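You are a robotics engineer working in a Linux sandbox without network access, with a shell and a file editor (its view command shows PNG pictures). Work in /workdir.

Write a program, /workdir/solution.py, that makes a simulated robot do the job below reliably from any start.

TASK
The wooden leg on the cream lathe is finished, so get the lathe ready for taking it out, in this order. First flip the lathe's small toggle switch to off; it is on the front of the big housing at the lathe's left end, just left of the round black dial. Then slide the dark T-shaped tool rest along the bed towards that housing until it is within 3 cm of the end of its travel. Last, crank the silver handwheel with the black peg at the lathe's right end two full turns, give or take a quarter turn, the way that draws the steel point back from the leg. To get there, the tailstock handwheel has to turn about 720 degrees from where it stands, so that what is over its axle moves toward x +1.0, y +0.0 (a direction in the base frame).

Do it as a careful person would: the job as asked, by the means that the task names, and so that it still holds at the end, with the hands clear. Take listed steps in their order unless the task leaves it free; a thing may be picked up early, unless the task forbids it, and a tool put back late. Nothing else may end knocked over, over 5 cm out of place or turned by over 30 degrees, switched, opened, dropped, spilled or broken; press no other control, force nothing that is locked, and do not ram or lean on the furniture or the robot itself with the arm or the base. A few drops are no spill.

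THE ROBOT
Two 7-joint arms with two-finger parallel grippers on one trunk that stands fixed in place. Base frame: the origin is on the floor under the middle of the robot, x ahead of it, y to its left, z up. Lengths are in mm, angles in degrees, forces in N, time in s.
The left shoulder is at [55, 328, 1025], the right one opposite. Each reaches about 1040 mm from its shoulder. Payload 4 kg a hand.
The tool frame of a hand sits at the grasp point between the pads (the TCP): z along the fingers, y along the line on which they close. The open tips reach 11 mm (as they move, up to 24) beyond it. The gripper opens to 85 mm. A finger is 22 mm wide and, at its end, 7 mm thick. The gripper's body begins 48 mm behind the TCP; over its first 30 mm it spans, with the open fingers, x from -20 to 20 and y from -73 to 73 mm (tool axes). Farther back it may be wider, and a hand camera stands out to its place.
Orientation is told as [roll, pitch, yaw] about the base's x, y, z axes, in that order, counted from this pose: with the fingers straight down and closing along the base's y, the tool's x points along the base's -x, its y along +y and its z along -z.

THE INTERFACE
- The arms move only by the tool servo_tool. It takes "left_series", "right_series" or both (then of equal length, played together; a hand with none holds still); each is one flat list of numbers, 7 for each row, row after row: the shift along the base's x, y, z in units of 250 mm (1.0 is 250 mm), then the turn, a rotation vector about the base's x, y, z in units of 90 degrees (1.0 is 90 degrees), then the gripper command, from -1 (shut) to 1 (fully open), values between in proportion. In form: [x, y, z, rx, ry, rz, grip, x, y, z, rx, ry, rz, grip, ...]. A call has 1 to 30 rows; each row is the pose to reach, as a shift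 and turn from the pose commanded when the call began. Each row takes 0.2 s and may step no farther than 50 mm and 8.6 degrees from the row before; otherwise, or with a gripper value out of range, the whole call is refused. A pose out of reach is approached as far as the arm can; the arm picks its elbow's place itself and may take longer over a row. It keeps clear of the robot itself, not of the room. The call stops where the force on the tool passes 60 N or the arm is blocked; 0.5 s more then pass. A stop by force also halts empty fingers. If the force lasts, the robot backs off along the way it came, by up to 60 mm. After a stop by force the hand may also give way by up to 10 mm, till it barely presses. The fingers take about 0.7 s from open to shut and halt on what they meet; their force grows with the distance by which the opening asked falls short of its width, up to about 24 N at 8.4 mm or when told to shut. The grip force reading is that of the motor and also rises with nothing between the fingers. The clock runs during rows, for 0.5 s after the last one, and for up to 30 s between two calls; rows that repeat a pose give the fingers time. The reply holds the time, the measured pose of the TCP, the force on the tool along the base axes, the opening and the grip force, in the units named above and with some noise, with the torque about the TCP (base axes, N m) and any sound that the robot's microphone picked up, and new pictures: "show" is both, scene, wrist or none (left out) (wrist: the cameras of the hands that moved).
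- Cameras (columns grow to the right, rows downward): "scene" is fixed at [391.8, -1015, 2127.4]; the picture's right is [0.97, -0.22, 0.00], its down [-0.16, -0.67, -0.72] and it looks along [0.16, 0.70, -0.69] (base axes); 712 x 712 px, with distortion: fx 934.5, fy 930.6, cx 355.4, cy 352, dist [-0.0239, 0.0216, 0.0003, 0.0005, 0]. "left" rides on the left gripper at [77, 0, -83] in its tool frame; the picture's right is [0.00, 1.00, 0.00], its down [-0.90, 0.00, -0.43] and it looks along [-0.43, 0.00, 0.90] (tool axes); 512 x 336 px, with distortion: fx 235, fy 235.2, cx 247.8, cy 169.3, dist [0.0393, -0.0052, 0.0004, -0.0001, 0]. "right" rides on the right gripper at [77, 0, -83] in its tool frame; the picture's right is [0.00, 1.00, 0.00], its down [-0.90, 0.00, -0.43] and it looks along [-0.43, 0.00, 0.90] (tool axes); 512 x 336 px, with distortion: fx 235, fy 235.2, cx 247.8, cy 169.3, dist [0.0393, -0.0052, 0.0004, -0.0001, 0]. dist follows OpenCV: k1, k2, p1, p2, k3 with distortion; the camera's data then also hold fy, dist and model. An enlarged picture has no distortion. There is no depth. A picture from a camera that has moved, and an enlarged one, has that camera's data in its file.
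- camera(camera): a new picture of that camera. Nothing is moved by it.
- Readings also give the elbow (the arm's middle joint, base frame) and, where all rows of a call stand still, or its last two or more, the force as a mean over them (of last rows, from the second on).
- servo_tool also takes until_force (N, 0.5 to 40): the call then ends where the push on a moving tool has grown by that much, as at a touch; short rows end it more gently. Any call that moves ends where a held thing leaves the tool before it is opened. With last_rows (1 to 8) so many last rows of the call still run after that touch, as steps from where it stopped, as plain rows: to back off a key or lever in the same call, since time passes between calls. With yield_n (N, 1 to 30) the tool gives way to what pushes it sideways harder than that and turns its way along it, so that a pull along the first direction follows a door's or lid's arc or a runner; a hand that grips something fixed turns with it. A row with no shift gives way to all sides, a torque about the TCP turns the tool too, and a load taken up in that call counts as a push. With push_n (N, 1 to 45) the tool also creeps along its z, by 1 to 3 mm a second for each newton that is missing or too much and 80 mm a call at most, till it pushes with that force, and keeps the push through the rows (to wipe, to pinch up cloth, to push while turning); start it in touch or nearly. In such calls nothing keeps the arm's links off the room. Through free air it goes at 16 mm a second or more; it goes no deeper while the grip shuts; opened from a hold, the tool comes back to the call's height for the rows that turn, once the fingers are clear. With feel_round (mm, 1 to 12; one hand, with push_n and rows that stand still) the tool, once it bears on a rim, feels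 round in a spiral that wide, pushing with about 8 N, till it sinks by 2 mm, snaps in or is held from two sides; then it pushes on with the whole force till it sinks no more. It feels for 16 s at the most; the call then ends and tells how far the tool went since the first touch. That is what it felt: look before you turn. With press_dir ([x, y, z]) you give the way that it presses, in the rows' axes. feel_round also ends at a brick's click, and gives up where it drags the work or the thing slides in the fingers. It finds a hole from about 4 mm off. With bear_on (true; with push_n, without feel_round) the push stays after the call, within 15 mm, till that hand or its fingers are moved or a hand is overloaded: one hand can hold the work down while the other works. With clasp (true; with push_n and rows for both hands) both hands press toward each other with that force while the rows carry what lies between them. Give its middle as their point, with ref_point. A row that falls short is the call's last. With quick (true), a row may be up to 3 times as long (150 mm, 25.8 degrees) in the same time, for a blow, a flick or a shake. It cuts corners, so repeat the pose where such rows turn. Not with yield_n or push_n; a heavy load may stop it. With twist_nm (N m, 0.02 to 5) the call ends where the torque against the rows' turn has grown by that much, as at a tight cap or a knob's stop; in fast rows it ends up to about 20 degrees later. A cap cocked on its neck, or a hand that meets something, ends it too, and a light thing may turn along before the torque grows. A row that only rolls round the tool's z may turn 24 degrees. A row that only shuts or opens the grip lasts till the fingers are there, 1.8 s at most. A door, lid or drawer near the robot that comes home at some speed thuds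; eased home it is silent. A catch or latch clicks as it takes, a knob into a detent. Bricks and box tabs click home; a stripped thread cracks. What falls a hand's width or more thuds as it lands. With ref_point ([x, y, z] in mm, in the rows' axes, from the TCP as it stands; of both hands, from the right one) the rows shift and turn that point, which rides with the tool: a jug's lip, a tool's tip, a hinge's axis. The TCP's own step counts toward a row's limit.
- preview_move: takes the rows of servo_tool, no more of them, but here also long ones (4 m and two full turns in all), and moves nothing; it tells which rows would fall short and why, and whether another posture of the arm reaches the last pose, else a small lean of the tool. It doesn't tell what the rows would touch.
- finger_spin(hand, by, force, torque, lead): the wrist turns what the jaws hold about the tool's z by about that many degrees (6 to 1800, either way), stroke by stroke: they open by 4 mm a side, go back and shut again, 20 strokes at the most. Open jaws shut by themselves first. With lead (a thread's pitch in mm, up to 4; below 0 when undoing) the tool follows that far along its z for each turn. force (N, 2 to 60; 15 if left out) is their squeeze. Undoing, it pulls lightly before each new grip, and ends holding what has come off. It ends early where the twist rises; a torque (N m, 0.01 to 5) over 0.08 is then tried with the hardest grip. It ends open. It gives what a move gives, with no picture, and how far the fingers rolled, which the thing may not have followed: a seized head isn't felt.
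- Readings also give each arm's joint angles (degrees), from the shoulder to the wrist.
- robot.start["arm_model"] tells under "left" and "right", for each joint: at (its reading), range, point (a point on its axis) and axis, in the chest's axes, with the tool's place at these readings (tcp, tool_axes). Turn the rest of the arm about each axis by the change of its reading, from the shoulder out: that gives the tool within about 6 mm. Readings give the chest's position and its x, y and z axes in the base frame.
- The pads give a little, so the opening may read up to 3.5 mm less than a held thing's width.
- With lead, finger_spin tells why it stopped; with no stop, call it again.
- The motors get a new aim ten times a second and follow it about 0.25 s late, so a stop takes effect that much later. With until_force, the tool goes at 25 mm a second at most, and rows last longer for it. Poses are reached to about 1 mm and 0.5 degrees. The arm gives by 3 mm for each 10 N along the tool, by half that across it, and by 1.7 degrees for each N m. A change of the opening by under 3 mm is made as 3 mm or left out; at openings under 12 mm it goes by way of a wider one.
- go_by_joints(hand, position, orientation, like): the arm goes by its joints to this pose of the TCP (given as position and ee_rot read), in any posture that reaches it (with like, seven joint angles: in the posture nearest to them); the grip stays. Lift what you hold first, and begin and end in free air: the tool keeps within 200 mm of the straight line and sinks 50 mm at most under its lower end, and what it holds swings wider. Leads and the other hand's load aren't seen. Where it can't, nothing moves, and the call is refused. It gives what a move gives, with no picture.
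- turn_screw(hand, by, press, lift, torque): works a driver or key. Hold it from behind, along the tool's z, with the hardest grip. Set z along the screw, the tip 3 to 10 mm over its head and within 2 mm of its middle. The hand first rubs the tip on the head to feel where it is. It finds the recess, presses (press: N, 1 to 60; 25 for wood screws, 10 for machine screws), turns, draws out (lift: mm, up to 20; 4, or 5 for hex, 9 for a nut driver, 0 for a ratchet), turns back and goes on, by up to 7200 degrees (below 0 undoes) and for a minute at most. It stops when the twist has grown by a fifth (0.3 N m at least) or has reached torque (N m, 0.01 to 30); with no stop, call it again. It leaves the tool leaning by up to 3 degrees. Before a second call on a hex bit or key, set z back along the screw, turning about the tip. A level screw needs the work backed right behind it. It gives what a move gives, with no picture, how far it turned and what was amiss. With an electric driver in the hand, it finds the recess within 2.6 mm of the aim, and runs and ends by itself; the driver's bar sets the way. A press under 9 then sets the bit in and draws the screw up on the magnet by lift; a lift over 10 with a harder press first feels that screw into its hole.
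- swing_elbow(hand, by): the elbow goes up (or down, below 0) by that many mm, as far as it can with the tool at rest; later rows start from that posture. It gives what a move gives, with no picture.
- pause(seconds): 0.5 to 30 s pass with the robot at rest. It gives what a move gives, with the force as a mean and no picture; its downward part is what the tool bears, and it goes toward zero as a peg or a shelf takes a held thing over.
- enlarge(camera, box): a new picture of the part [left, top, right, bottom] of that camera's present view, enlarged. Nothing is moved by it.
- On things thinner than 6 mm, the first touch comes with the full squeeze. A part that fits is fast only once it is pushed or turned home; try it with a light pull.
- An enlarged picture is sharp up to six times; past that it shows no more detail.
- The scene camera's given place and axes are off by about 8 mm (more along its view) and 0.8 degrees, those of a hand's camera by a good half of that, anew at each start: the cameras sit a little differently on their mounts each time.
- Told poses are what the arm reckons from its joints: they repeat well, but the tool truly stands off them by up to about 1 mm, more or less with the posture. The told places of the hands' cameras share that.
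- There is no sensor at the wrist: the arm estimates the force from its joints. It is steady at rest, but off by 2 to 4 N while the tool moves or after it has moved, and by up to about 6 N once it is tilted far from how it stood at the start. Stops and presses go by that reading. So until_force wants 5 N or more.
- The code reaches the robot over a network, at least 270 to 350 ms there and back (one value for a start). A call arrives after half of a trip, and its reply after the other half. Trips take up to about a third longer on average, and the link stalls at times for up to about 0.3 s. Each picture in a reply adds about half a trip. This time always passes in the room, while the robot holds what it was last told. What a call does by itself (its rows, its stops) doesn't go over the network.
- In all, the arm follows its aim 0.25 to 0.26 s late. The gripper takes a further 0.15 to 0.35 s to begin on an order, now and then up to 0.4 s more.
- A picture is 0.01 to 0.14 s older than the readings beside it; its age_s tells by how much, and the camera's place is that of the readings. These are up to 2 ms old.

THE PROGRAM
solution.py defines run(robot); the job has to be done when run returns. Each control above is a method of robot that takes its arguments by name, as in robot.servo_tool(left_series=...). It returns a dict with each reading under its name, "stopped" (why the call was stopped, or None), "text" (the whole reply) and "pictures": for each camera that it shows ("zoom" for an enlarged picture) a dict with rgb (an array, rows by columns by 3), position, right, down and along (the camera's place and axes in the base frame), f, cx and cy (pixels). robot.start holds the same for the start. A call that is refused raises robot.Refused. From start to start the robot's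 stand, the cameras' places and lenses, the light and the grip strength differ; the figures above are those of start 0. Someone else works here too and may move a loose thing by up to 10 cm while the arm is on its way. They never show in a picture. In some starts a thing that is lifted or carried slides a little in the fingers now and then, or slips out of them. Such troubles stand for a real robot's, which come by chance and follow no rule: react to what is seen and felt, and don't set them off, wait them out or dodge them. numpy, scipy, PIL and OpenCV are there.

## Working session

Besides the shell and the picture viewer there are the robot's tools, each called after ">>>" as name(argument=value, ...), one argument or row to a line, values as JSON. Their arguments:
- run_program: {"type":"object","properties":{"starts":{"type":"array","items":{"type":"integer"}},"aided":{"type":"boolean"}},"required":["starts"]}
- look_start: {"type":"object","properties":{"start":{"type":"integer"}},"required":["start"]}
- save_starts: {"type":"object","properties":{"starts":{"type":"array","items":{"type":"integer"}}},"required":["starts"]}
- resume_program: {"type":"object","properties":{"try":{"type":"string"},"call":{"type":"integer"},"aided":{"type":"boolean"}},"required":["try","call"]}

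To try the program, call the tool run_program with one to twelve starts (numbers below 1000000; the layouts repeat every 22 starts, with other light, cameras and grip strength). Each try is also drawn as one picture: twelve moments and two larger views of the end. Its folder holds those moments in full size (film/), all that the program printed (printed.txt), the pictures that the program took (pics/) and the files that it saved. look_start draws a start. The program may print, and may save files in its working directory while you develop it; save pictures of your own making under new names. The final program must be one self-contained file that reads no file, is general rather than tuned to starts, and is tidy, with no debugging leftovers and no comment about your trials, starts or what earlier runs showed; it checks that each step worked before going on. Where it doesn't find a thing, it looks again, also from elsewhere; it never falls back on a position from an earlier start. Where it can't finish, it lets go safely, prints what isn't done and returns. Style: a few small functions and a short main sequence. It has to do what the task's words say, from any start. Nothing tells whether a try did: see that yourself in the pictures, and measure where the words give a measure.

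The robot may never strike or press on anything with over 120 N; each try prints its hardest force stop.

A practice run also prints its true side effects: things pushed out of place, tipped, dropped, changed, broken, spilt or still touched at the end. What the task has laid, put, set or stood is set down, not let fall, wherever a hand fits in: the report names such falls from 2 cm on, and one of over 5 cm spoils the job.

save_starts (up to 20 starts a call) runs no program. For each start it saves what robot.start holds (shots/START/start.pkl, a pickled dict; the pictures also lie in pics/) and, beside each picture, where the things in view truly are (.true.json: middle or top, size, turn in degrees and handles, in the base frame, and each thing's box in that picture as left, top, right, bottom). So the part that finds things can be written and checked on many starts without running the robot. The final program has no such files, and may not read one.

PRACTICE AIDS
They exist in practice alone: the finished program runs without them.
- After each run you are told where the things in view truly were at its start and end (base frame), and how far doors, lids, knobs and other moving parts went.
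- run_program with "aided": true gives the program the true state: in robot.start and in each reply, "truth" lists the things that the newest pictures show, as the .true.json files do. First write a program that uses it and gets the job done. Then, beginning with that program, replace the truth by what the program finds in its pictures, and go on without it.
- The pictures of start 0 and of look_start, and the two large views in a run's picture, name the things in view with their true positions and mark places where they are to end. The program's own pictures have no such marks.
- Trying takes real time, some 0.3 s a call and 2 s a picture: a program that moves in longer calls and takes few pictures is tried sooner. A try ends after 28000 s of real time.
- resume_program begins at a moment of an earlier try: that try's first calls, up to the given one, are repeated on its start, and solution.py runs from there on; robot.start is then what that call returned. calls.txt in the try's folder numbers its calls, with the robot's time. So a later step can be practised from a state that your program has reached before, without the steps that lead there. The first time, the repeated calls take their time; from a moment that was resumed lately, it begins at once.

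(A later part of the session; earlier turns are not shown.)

>>> run_program(
  starts=[101,102,103,104,105,106,107,108,109,110,111,112],
)

```text
start 101: the program ran to its end; ended at 219 s after 102 calls; force stops 0; side effects: none; picture: runs/020_start101/film.png
truly, at the start (base frame, mm): lathe switch middle [643.0, 560.0, 1009.0], turned to 50.0 degrees (shut 0.0, open 50.0); tool rest middle [702.0, 0.0, 950.0], slid to 0.0 (shut 0.0, open 300.0); tailstock handwheel middle [750.0, -354.0, 1052.0], turned to -0.0 degrees (shut -1080.0, open 60.0); tailstock centre middle [750.0, -205.0, 1050.0], slid to -0.0 (shut -9.0, open 0.0); lathe speed dial middle [654.0, 490.0, 1000.0], turned to 0.0 degrees (shut 0.0, open 180.0); abrasive block middle [570.0, -520.0, 815.0], turned 0.0 degrees
truly, at the end (base frame, mm): lathe switch middle [643.0, 560.0, 991.0], turned to -0.0 degrees (shut 0.0, open 50.0); tool rest middle [702.0, 300.0, 950.0], slid to 300.0 (shut 0.0, open 300.0); tailstock handwheel middle [750.0, -354.0, 1052.0], turned to -714.5 degrees (shut -1080.0, open 60.0); lathe speed dial middle [654.0, 490.0, 1000.0], turned to 0.0 degrees (shut 0.0, open 180.0); abrasive block middle [570.0, -520.0, 815.0], turned 0.0 degrees; wax stick middle [570.0, -630.0, 813.0], turned 0.0 degrees
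truly, parts that move: lathe switch turns from 0 (shut) to 50 (open) degrees: 50 at the start, -0 to 50 on the way, -0 at the end; tool rest slides from 0 (shut) to 300 (open) mm: 0 at the start, 0 to 300 on the way, 300 at the end; tailstock handwheel turns from -1080 (shut) to 60 (open) degrees: -0 at the start, -714.5 to -0 on the way, -714.5 at the end; tailstock centre slides from -9 (shut) to 0 (open) mm: -0 at the start, -6 to -0 on the way, -6 at the end; lathe speed dial turns from 0 (shut) to 180 (open) degrees: 0 at the start, 0 to 0 on the way, 0 at the end; turned leg turns from 0 (shut) to 360 (open) degrees: 163654 at the start, 163654 to 163654 on the way, 163654 at the end
Done: switch the lathe off
Done: slide the tool rest to the housing
Done: crank the handwheel two turns back

start 102: the program ran to its end; ended at 216 s after 102 calls; force stops 0; side effects: none; picture: runs/020_start102/film.png
truly, at the start (base frame, mm): lathe switch middle [643.0, 510.0, 1009.0], turned to 50.0 degrees (shut 0.0, open 50.0); tool rest middle [702.0, -50.0, 950.0], slid to 0.0 (shut 0.0, open 300.0); tailstock handwheel middle [750.0, -404.0, 1052.0], turned to -0.0 degrees (shut -1080.0, open 60.0); lathe speed dial middle [654.0, 440.0, 1000.0], turned to 0.0 degrees (shut 0.0, open 180.0); tailstock centre middle [750.0, -255.0, 1050.0], slid to -0.0 (shut -9.0, open 0.0); abrasive block middle [570.0, -570.0, 815.0], turned 0.0 degrees
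truly, at the end (base frame, mm): lathe switch middle [643.0, 510.0, 991.0], turned to -0.0 degrees (shut 0.0, open 50.0); tool rest middle [702.0, 250.0, 950.0], slid to 300.0 (shut 0.0, open 300.0); tailstock handwheel middle [750.0, -404.0, 1052.0], turned to -717.8 degrees (shut -1080.0, open 60.0); lathe speed dial middle [654.0, 440.0, 1000.0], turned to 0.0 degrees (shut 0.0, open 180.0); abrasive block middle [570.0, -570.0, 815.0], turned 0.0 degrees; wax stick middle [570.0, -680.0, 813.0], turned 0.0 degrees; tailstock centre middle [750.0, -260.0, 1050.0], slid to -6.0 (shut -9.0, open 0.0)
truly, parts that move: lathe switch turns from 0 (shut) to 50 (open) degrees: 50 at the start, -0 to 50 on the way, -0 at the end; tool rest slides from 0 (shut) to 300 (open) mm: 0 at the start, 0 to 300 on the way, 300 at the end; tailstock handwheel turns from -1080 (shut) to 60 (open) degrees: -0 at the start, -717.8 to -0 on the way, -717.8 at the end; lathe speed dial turns from 0 (shut) to 180 (open) degrees: 0 at the start, 0 to 0 on the way, 0 at the end; tailstock centre slides from -9 (shut) to 0 (open) mm: -0 at the start, -6 to -0 on the way, -6 at the end; turned leg turns from 0 (shut) to 360 (open) degrees: 144754 at the start, 144754 to 144754 on the way, 144754 at the end; lathe blast gate slides from 0 (shut) to 80 (open) mm: 0 at the start, 0 to 0 on the way, 0 at the end
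Done: switch the lathe off
Done: slide the tool rest to the housing
Done: crank the handwheel two turns back

start 103: the program ran to its end; ended at 219 s after 102 calls; force stops 0; side effects: none; picture: runs/020_start103/film.png
truly, at the start (base frame, mm): lathe switch middle [643.0, 460.0, 1009.0], turned to 50.0 degrees (shut 0.0, open 50.0); tool rest middle [702.0, -100.0, 950.0], slid to 0.0 (shut 0.0, open 300.0); tailstock handwheel middle [750.0, -454.0, 1052.0], turned to -0.0 degrees (shut -1080.0, open 60.0); lathe speed dial middle [654.0, 390.0, 1000.0], turned to 0.0 degrees (shut 0.0, open 180.0); tailstock centre middle [750.0, -305.0, 1050.0], slid to -0.0 (shut -9.0, open 0.0)
truly, at the end (base frame, mm): lathe switch middle [643.0, 460.0, 991.0], turned to -0.0 degrees (shut 0.0, open 50.0); tool rest middle [702.0, 200.0, 950.0], slid to 300.0 (shut 0.0, open 300.0); tailstock handwheel middle [750.0, -454.0, 1052.0], turned to -716.4 degrees (shut -1080.0, open 60.0); lathe speed dial middle [654.0, 390.0, 1000.0], turned to 0.0 degrees (shut 0.0, open 180.0); abrasive block middle [570.0, -620.0, 815.0], turned 0.0 degrees; tailstock centre middle [750.0, -310.0, 1050.0], slid to -6.0 (shut -9.0, open 0.0); wax stick middle [570.0, -730.0, 813.0], turned 0.0 degrees
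truly, parts that move: lathe switch turns from 0 (shut) to 50 (open) degrees: 50 at the start, -0 to 50 on the way, -0 at the end; tool rest slides from 0 (shut) to 300 (open) mm: 0 at the start, 0 to 300 on the way, 300 at the end; tailstock handwheel turns from -1080 (shut) to 60 (open) degrees: -0 at the start, -716.4 to -0 on the way, -716.4 at the end; lathe speed dial turns from 0 (shut) to 180 (open) degrees: 0 at the start, 0 to 0 on the way, 0 at the end; tailstock centre slides from -9 (shut) to 0 (open) mm: -0 at the start, -6 to -0 on the way, -6 at the end; turned leg turns from 0 (shut) to 360 (open) degrees: 147214 at the start, 147214 to 147214 on the way, 147214 at the end
Done: switch the lathe off
Done: slide the tool rest to the housing
Done: crank the handwheel two turns back

start 104: the program ran to its end; ended at 208 s after 102 calls; force stops 0; side effects: none; picture: runs/020_start104/film.png
truly, at the start (base frame, mm): lathe switch middle [643.0, 560.0, 1009.0], turned to 50.0 degrees (shut 0.0, open 50.0); tool rest middle [702.0, 0.0, 950.0], slid to 0.0 (shut 0.0, open 300.0); tailstock handwheel middle [750.0, -354.0, 1052.0], turned to -0.0 degrees (shut -1080.0, open 60.0); tailstock centre middle [750.0, -205.0, 1050.0], slid to -0.0 (shut -9.0, open 0.0); lathe speed dial middle [654.0, 490.0, 1000.0], turned to 0.0 degrees (shut 0.0, open 180.0); abrasive block middle [570.0, -520.0, 815.0], turned 0.0 degrees
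truly, at the end (base frame, mm): lathe switch middle [643.0, 560.0, 991.0], turned to -0.0 degrees (shut 0.0, open 50.0); tool rest middle [702.0, 300.0, 950.0], slid to 300.0 (shut 0.0, open 300.0); tailstock handwheel middle [750.0, -354.0, 1052.0], turned to -711.1 degrees (shut -1080.0, open 60.0); lathe speed dial middle [654.0, 490.0, 1000.0], turned to 0.0 degrees (shut 0.0, open 180.0); abrasive block middle [570.0, -520.0, 815.0], turned 0.0 degrees; wax stick middle [570.0, -630.0, 813.0], turned 0.0 degrees
truly, parts that move: lathe switch turns from 0 (shut) to 50 (open) degrees: 50 at the start, -0 to 50 on the way, -0 at the end; tool rest slides from 0 (shut) to 300 (open) mm: 0 at the start, 0 to 300 on the way, 300 at the end; tailstock handwheel turns from -1080 (shut) to 60 (open) degrees: -0 at the start, -711.1 to -0 on the way, -711.1 at the end; tailstock centre slides from -9 (shut) to 0 (open) mm: -0 at the start, -5.9 to -0 on the way, -5.9 at the end; lathe speed dial turns from 0 (shut) to 180 (open) degrees: 0 at the start, 0 to 0 on the way, 0 at the end; turned leg turns from 0 (shut) to 360 (open) degrees: 157594 at the start, 157594 to 157594 on the way, 157594 at the end
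Done: switch the lathe off
Done: slide the tool rest to the housing
Done: crank the handwheel two turns back

start 105: the program ran to its end; ended at 214 s after 102 calls; force stops 0; side effects: none; picture: runs/020_start105/film.png
truly, at the start (base frame, mm): lathe switch middle [643.0, 510.0, 1009.0], turned to 50.0 degrees (shut 0.0, open 50.0); tool rest middle [702.0, -50.0, 950.0], slid to 0.0 (shut 0.0, open 300.0); tailstock handwheel middle [750.0, -404.0, 1052.0], turned to -0.0 degrees (shut -1080.0, open 60.0); lathe speed dial middle [654.0, 440.0, 1000.0], turned to 0.0 degrees (shut 0.0, open 180.0); tailstock centre middle [750.0, -255.0, 1050.0], slid to -0.0 (shut -9.0, open 0.0); abrasive block middle [570.0, -570.0, 815.0], turned 0.0 degrees
truly, at the end (base frame, mm): lathe switch middle [643.0, 510.0, 991.0], turned to -0.0 degrees (shut 0.0, open 50.0); tool rest middle [702.0, 250.0, 950.0], slid to 300.0 (shut 0.0, open 300.0); tailstock handwheel middle [750.0, -404.0, 1052.0], turned to -711.7 degrees (shut -1080.0, open 60.0); lathe speed dial middle [654.0, 440.0, 1000.0], turned to 0.0 degrees (shut 0.0, open 180.0); abrasive block middle [570.0, -570.0, 815.0], turned 0.0 degrees; wax stick middle [570.0, -680.0, 813.0], turned 0.0 degrees; tailstock centre middle [750.0, -260.0, 1050.0], slid to -5.9 (shut -9.0, open 0.0)
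truly, parts that move: lathe switch turns from 0 (shut) to 50 (open) degrees: 50 at the start, -0 to 50 on the way, -0 at the end; tool rest slides from 0 (shut) to 300 (open) mm: 0 at the start, 0 to 300 on the way, 300 at the end; tailstock handwheel turns from -1080 (shut) to 60 (open) degrees: -0 at the start, -711.7 to -0 on the way, -711.7 at the end; lathe speed dial turns from 0 (shut) to 180 (open) degrees: 0 at the start, 0 to 0 on the way, 0 at the end; tailstock centre slides from -9 (shut) to 0 (open) mm: -0 at the start, -5.9 to -0 on the way, -5.9 at the end; turned leg turns from 0 (shut) to 360 (open) degrees: 145654 at the start, 145654 to 145654 on the way, 145654 at the end; lathe blast gate slides from 0 (shut) to 80 (open) mm: 0 at the start, 0 to 0 on the way, 0 at the end; dust extractor switch turns from 0 (shut) to 50 (open) degrees: -0 at the start, -0 to -0 on the way, -0 at the end
Done: switch the lathe off
Done: slide the tool rest to the housing
Done: crank the handwheel two turns back

start 106: the program ran to its end; ended at 212 s after 102 calls; force stops 0; side effects: none; picture: runs/020_start106/film.png
truly, at the start (base frame, mm): lathe switch middle [643.0, 510.0, 1009.0], turned to 50.0 degrees (shut 0.0, open 50.0); tool rest middle [702.0, -50.0, 950.0], slid to 0.0 (shut 0.0, open 300.0); tailstock handwheel middle [750.0, -404.0, 1052.0], turned to -0.0 degrees (shut -1080.0, open 60.0); lathe speed dial middle [654.0, 440.0, 1000.0], turned to 0.0 degrees (shut 0.0, open 180.0); tailstock centre middle [750.0, -255.0, 1050.0], slid to -0.0 (shut -9.0, open 0.0); abrasive block middle [570.0, -570.0, 815.0], turned 0.0 degrees
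truly, at the end (base frame, mm): lathe switch middle [643.0, 510.0, 991.0], turned to -0.0 degrees (shut 0.0, open 50.0); tool rest middle [702.0, 250.0, 950.0], slid to 300.0 (shut 0.0, open 300.0); tailstock handwheel middle [750.0, -404.0, 1052.0], turned to -715.6 degrees (shut -1080.0, open 60.0); lathe speed dial middle [654.0, 440.0, 1000.0], turned to 0.0 degrees (shut 0.0, open 180.0); abrasive block middle [570.0, -570.0, 815.0], turned 0.0 degrees; wax stick middle [570.0, -680.0, 813.0], turned 0.0 degrees; tailstock centre middle [750.0, -260.0, 1050.0], slid to -6.0 (shut -9.0, open 0.0)
truly, parts that move: lathe switch turns from 0 (shut) to 50 (open) degrees: 50 at the start, -0 to 50 on the way, -0 at the end; tool rest slides from 0 (shut) to 300 (open) mm: 0 at the start, 0 to 300 on the way, 300 at the end; tailstock handwheel turns from -1080 (shut) to 60 (open) degrees: -0 at the start, -715.6 to -0 on the way, -715.6 at the end; lathe speed dial turns from 0 (shut) to 180 (open) degrees: 0 at the start, 0 to 0 on the way, 0 at the end; tailstock centre slides from -9 (shut) to 0 (open) mm: -0 at the start, -6 to -0 on the way, -6 at the end; turned leg turns from 0 (shut) to 360 (open) degrees: 156034 at the start, 156034 to 156034 on the way, 156034 at the end; lathe blast gate slides from 0 (shut) to 80 (open) mm: 0 at the start, 0 to 0 on the way, 0 at the end
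Done: switch the lathe off
Done: slide the tool rest to the housing
Done: crank the handwheel two turns back

start 107: the program ran to its end; ended at 213 s after 102 calls; force stops 0; side effects: none; picture: runs/020_start107/film.png
truly, at the start (base frame, mm): lathe switch middle [643.0, 510.0, 1009.0], turned to 50.0 degrees (shut 0.0, open 50.0); tool rest middle [702.0, -50.0, 950.0], slid to 0.0 (shut 0.0, open 300.0); tailstock handwheel middle [750.0, -404.0, 1052.0], turned to -0.0 degrees (shut -1080.0, open 60.0); lathe speed dial middle [654.0, 440.0, 1000.0], turned to 0.0 degrees (shut 0.0, open 180.0); tailstock centre middle [750.0, -255.0, 1050.0], slid to -0.0 (shut -9.0, open 0.0); abrasive block middle [570.0, -570.0, 815.0], turned 0.0 degrees
truly, at the end (base frame, mm): lathe switch middle [643.0, 510.0, 991.0], turned to -0.0 degrees (shut 0.0, open 50.0); tool rest middle [702.0, 250.0, 950.0], slid to 300.0 (shut 0.0, open 300.0); tailstock handwheel middle [750.0, -404.0, 1052.0], turned to -712.2 degrees (shut -1080.0, open 60.0); lathe speed dial middle [654.0, 440.0, 1000.0], turned to 0.0 degrees (shut 0.0, open 180.0); abrasive block middle [570.0, -570.0, 815.0], turned 0.0 degrees; wax stick middle [570.0, -680.0, 813.0], turned 0.0 degrees; tailstock centre middle [750.0, -260.0, 1050.0], slid to -5.9 (shut -9.0, open 0.0)
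truly, parts that move: lathe switch turns from 0 (shut) to 50 (open) degrees: 50 at the start, -0 to 50 on the way, -0 at the end; tool rest slides from 0 (shut) to 300 (open) mm: 0 at the start, 0 to 300 on the way, 300 at the end; tailstock handwheel turns from -1080 (shut) to 60 (open) degrees: -0 at the start, -712.2 to -0 on the way, -712.2 at the end; lathe speed dial turns from 0 (shut) to 180 (open) degrees: 0 at the start, 0 to 0 on the way, 0 at the end; tailstock centre slides from -9 (shut) to 0 (open) mm: -0 at the start, -5.9 to -0 on the way, -5.9 at the end; turned leg turns from 0 (shut) to 360 (open) degrees: 148114 at the start, 148114 to 148114 on the way, 148114 at the end
Done: switch the lathe off
Done: slide the tool rest to the housing
Done: crank the handwheel two turns back

start 108: the program ran to its end; ended at 215 s after 102 calls; force stops 0; side effects: none; picture: runs/020_start108/film.png
truly, at the start (base frame, mm): lathe switch middle [643.0, 510.0, 1009.0], turned to 50.0 degrees (shut 0.0, open 50.0); tool rest middle [702.0, -50.0, 950.0], slid to 0.0 (shut 0.0, open 300.0); tailstock handwheel middle [750.0, -404.0, 1052.0], turned to -0.0 degrees (shut -1080.0, open 60.0); lathe speed dial middle [654.0, 440.0, 1000.0], turned to 0.0 degrees (shut 0.0, open 180.0); tailstock centre middle [750.0, -255.0, 1050.0], slid to -0.0 (shut -9.0, open 0.0); abrasive block middle [570.0, -570.0, 815.0], turned 0.0 degrees
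truly, at the end (base frame, mm): lathe switch middle [643.0, 510.0, 991.0], turned to -0.0 degrees (shut 0.0, open 50.0); tool rest middle [702.0, 250.0, 950.0], slid to 300.0 (shut 0.0, open 300.0); tailstock handwheel middle [750.0, -404.0, 1052.0], turned to -711.3 degrees (shut -1080.0, open 60.0); lathe speed dial middle [654.0, 440.0, 1000.0], turned to 0.0 degrees (shut 0.0, open 180.0); abrasive block middle [570.0, -570.0, 815.0], turned 0.0 degrees; wax stick middle [570.0, -680.0, 813.0], turned 0.0 degrees; tailstock centre middle [750.0, -260.0, 1050.0], slid to -5.9 (shut -9.0, open 0.0)
truly, parts that move: lathe switch turns from 0 (shut) to 50 (open) degrees: 50 at the start, -0 to 50 on the way, -0 at the end; tool rest slides from 0 (shut) to 300 (open) mm: 0 at the start, 0 to 300 on the way, 300 at the end; tailstock handwheel turns from -1080 (shut) to 60 (open) degrees: -0 at the start, -711.3 to -0 on the way, -711.3 at the end; lathe speed dial turns from 0 (shut) to 180 (open) degrees: 0 at the start, 0 to 0 on the way, 0 at the end; tailstock centre slides from -9 (shut) to 0 (open) mm: -0 at the start, -5.9 to -0 on the way, -5.9 at the end; turned leg turns from 0 (shut) to 360 (open) degrees: 147574 at the start, 147574 to 147574 on the way, 147574 at the end
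Done: switch the lathe off
Done: slide the tool rest to the housing
Done: crank the handwheel two turns back

start 109: the program ran to its end; ended at 215 s after 102 calls; force stops 0; side effects: none; picture: runs/020_start109/film.png
truly, at the start (base frame, mm): lathe switch middle [643.0, 510.0, 1009.0], turned to 50.0 degrees (shut 0.0, open 50.0); tool rest middle [702.0, -50.0, 950.0], slid to 0.0 (shut 0.0, open 300.0); tailstock handwheel middle [750.0, -404.0, 1052.0], turned to -0.0 degrees (shut -1080.0, open 60.0); lathe speed dial middle [654.0, 440.0, 1000.0], turned to 0.0 degrees (shut 0.0, open 180.0); tailstock centre middle [750.0, -255.0, 1050.0], slid to -0.0 (shut -9.0, open 0.0); abrasive block middle [570.0, -570.0, 815.0], turned 0.0 degrees
truly, at the end (base frame, mm): lathe switch middle [643.0, 510.0, 991.0], turned to -0.0 degrees (shut 0.0, open 50.0); tool rest middle [702.0, 250.0, 950.0], slid to 300.0 (shut 0.0, open 300.0); tailstock handwheel middle [750.0, -404.0, 1052.0], turned to -713.1 degrees (shut -1080.0, open 60.0); lathe speed dial middle [654.0, 440.0, 1000.0], turned to 0.0 degrees (shut 0.0, open 180.0); abrasive block middle [570.0, -570.0, 815.0], turned 0.0 degrees; wax stick middle [570.0, -680.0, 813.0], turned 0.0 degrees; tailstock centre middle [750.0, -260.0, 1050.0], slid to -5.9 (shut -9.0, open 0.0)
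truly, parts that move: lathe switch turns from 0 (shut) to 50 (open) degrees: 50 at the start, -0 to 50 on the way, -0 at the end; tool rest slides from 0 (shut) to 300 (open) mm: 0 at the start, 0 to 300 on the way, 300 at the end; tailstock handwheel turns from -1080 (shut) to 60 (open) degrees: -0 at the start, -713.1 to -0 on the way, -713.1 at the end; lathe speed dial turns from 0 (shut) to 180 (open) degrees: 0 at the start, 0 to 0 on the way, 0 at the end; tailstock centre slides from -9 (shut) to 0 (open) mm: -0 at the start, -5.9 to -0 on the way, -5.9 at the end; turned leg turns from 0 (shut) to 360 (open) degrees: 147514 at the start, 147514 to 147514 on the way, 147514 at the end; lathe blast gate slides from 0 (shut) to 80 (open) mm: 0 at the start, 0 to 0 on the way, 0 at the end; dust extractor switch turns from 0 (shut) to 50 (open) degrees: -0 at the start, -0 to -0 on the way, -0 at the end
Done: switch the lathe off
Done: slide the tool rest to the housing
Done: crank the handwheel two turns back

start 110: the program ran to its end; ended at 212 s after 102 calls; force stops 0; side effects: none; picture: runs/020_start110/film.png
truly, at the start (base frame, mm): lathe switch middle [643.0, 460.0, 1009.0], turned to 50.0 degrees (shut 0.0, open 50.0); tool rest middle [702.0, -100.0, 950.0], slid to 0.0 (shut 0.0, open 300.0); tailstock handwheel middle [750.0, -454.0, 1052.0], turned to -0.0 degrees (shut -1080.0, open 60.0); lathe speed dial middle [654.0, 390.0, 1000.0], turned to 0.0 degrees (shut 0.0, open 180.0); tailstock centre middle [750.0, -305.0, 1050.0], slid to -0.0 (shut -9.0, open 0.0)
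truly, at the end (base frame, mm): lathe switch middle [643.0, 460.0, 991.0], turned to -0.0 degrees (shut 0.0, open 50.0); tool rest middle [702.0, 200.0, 950.0], slid to 300.0 (shut 0.0, open 300.0); tailstock handwheel middle [750.0, -454.0, 1052.0], turned to -711.6 degrees (shut -1080.0, open 60.0); lathe speed dial middle [654.0, 390.0, 1000.0], turned to 0.0 degrees (shut 0.0, open 180.0); abrasive block middle [570.0, -620.0, 815.0], turned 0.0 degrees; tailstock centre middle [750.0, -310.0, 1050.0], slid to -5.9 (shut -9.0, open 0.0); wax stick middle [570.0, -730.0, 813.0], turned 0.0 degrees
truly, parts that move: lathe switch turns from 0 (shut) to 50 (open) degrees: 50 at the start, -0 to 50 on the way, -0 at the end; tool rest slides from 0 (shut) to 300 (open) mm: 0 at the start, 0 to 300 on the way, 300 at the end; tailstock handwheel turns from -1080 (shut) to 60 (open) degrees: -0 at the start, -711.6 to -0 on the way, -711.6 at the end; lathe speed dial turns from 0 (shut) to 180 (open) degrees: 0 at the start, 0 to 0 on the way, 0 at the end; tailstock centre slides from -9 (shut) to 0 (open) mm: -0 at the start, -5.9 to -0 on the way, -5.9 at the end; turned leg turns from 0 (shut) to 360 (open) degrees: 143074 at the start, 143074 to 143074 on the way, 143074 at the end
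Done: switch the lathe off
Done: slide the tool rest to the housing
Done: crank the handwheel two turns back

start 111: the program ran to its end; ended at 213 s after 102 calls; force stops 0; side effects: none; picture: runs/020_start111/film.png
truly, at the start (base frame, mm): lathe switch middle [643.0, 560.0, 1009.0], turned to 50.0 degrees (shut 0.0, open 50.0); tool rest middle [702.0, 0.0, 950.0], slid to 0.0 (shut 0.0, open 300.0); tailstock handwheel middle [750.0, -354.0, 1052.0], turned to -0.0 degrees (shut -1080.0, open 60.0); tailstock centre middle [750.0, -205.0, 1050.0], slid to -0.0 (shut -9.0, open 0.0); abrasive block middle [570.0, -520.0, 815.0], turned 0.0 degrees; lathe speed dial middle [654.0, 490.0, 1000.0], turned to 0.0 degrees (shut 0.0, open 180.0)
truly, at the end (base frame, mm): lathe switch middle [643.0, 560.0, 991.0], turned to -0.0 degrees (shut 0.0, open 50.0); tool rest middle [702.0, 300.0, 950.0], slid to 300.0 (shut 0.0, open 300.0); tailstock handwheel middle [750.0, -354.0, 1052.0], turned to -710.6 degrees (shut -1080.0, open 60.0); lathe speed dial middle [654.0, 490.0, 1000.0], turned to 0.0 degrees (shut 0.0, open 180.0); abrasive block middle [570.0, -520.0, 815.0], turned 0.0 degrees; wax stick middle [570.0, -630.0, 813.0], turned 0.0 degrees
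truly, parts that move: lathe switch turns from 0 (shut) to 50 (open) degrees: 50 at the start, -0 to 50 on the way, -0 at the end; tool rest slides from 0 (shut) to 300 (open) mm: 0 at the start, 0 to 300 on the way, 300 at the end; tailstock handwheel turns from -1080 (shut) to 60 (open) degrees: -0 at the start, -710.6 to -0 on the way, -710.6 at the end; tailstock centre slides from -9 (shut) to 0 (open) mm: -0 at the start, -5.9 to -0 on the way, -5.9 at the end; lathe speed dial turns from 0 (shut) to 180 (open) degrees: 0 at the start, 0 to 0 on the way, 0 at the end; turned leg turns from 0 (shut) to 360 (open) degrees: 151294 at the start, 151294 to 151294 on the way, 151294 at the end
Done: switch the lathe off
Done: slide the tool rest to the housing
Done: crank the handwheel two turns back

start 112: the program ran to its end; ended at 207 s after 102 calls; force stops 0; side effects: none; picture: runs/020_start112/film.png
truly, at the start (base frame, mm): lathe switch middle [643.0, 510.0, 1009.0], turned to 50.0 degrees (shut 0.0, open 50.0); tool rest middle [702.0, -50.0, 950.0], slid to 0.0 (shut 0.0, open 300.0); tailstock handwheel middle [750.0, -404.0, 1052.0], turned to -0.0 degrees (shut -1080.0, open 60.0); lathe speed dial middle [654.0, 440.0, 1000.0], turned to 0.0 degrees (shut 0.0, open 180.0); tailstock centre middle [750.0, -255.0, 1050.0], slid to -0.0 (shut -9.0, open 0.0); abrasive block middle [570.0, -570.0, 815.0], turned 0.0 degrees
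truly, at the end (base frame, mm): lathe switch middle [643.0, 510.0, 991.0], turned to -0.0 degrees (shut 0.0, open 50.0); tool rest middle [702.0, 250.0, 950.0], slid to 300.0 (shut 0.0, open 300.0); tailstock handwheel middle [750.0, -404.0, 1052.0], turned to -710.1 degrees (shut -1080.0, open 60.0); lathe speed dial middle [654.0, 440.0, 1000.0], turned to 0.0 degrees (shut 0.0, open 180.0); abrasive block middle [570.0, -570.0, 815.0], turned 0.0 degrees; wax stick middle [570.0, -680.0, 813.0], turned 0.0 degrees; tailstock centre middle [750.0, -260.0, 1050.0], slid to -5.9 (shut -9.0, open 0.0)
truly, parts that move: lathe switch turns from 0 (shut) to 50 (open) degrees: 50 at the start, -0 to 50 on the way, -0 at the end; tool rest slides from 0 (shut) to 300 (open) mm: 0 at the start, 0 to 300 on the way, 300 at the end; tailstock handwheel turns from -1080 (shut) to 60 (open) degrees: -0 at the start, -710.1 to -0 on the way, -710.1 at the end; lathe speed dial turns from 0 (shut) to 180 (open) degrees: 0 at the start, 0 to 0 on the way, 0 at the end; tailstock centre slides from -9 (shut) to 0 (open) mm: -0 at the start, -5.9 to -0 on the way, -5.9 at the end; turned leg turns from 0 (shut) to 360 (open) degrees: 144814 at the start, 144814 to 144814 on the way, 144814 at the end
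Done: switch the lathe off
Done: slide the tool rest to the housing
Done: crank the handwheel two turns back
```

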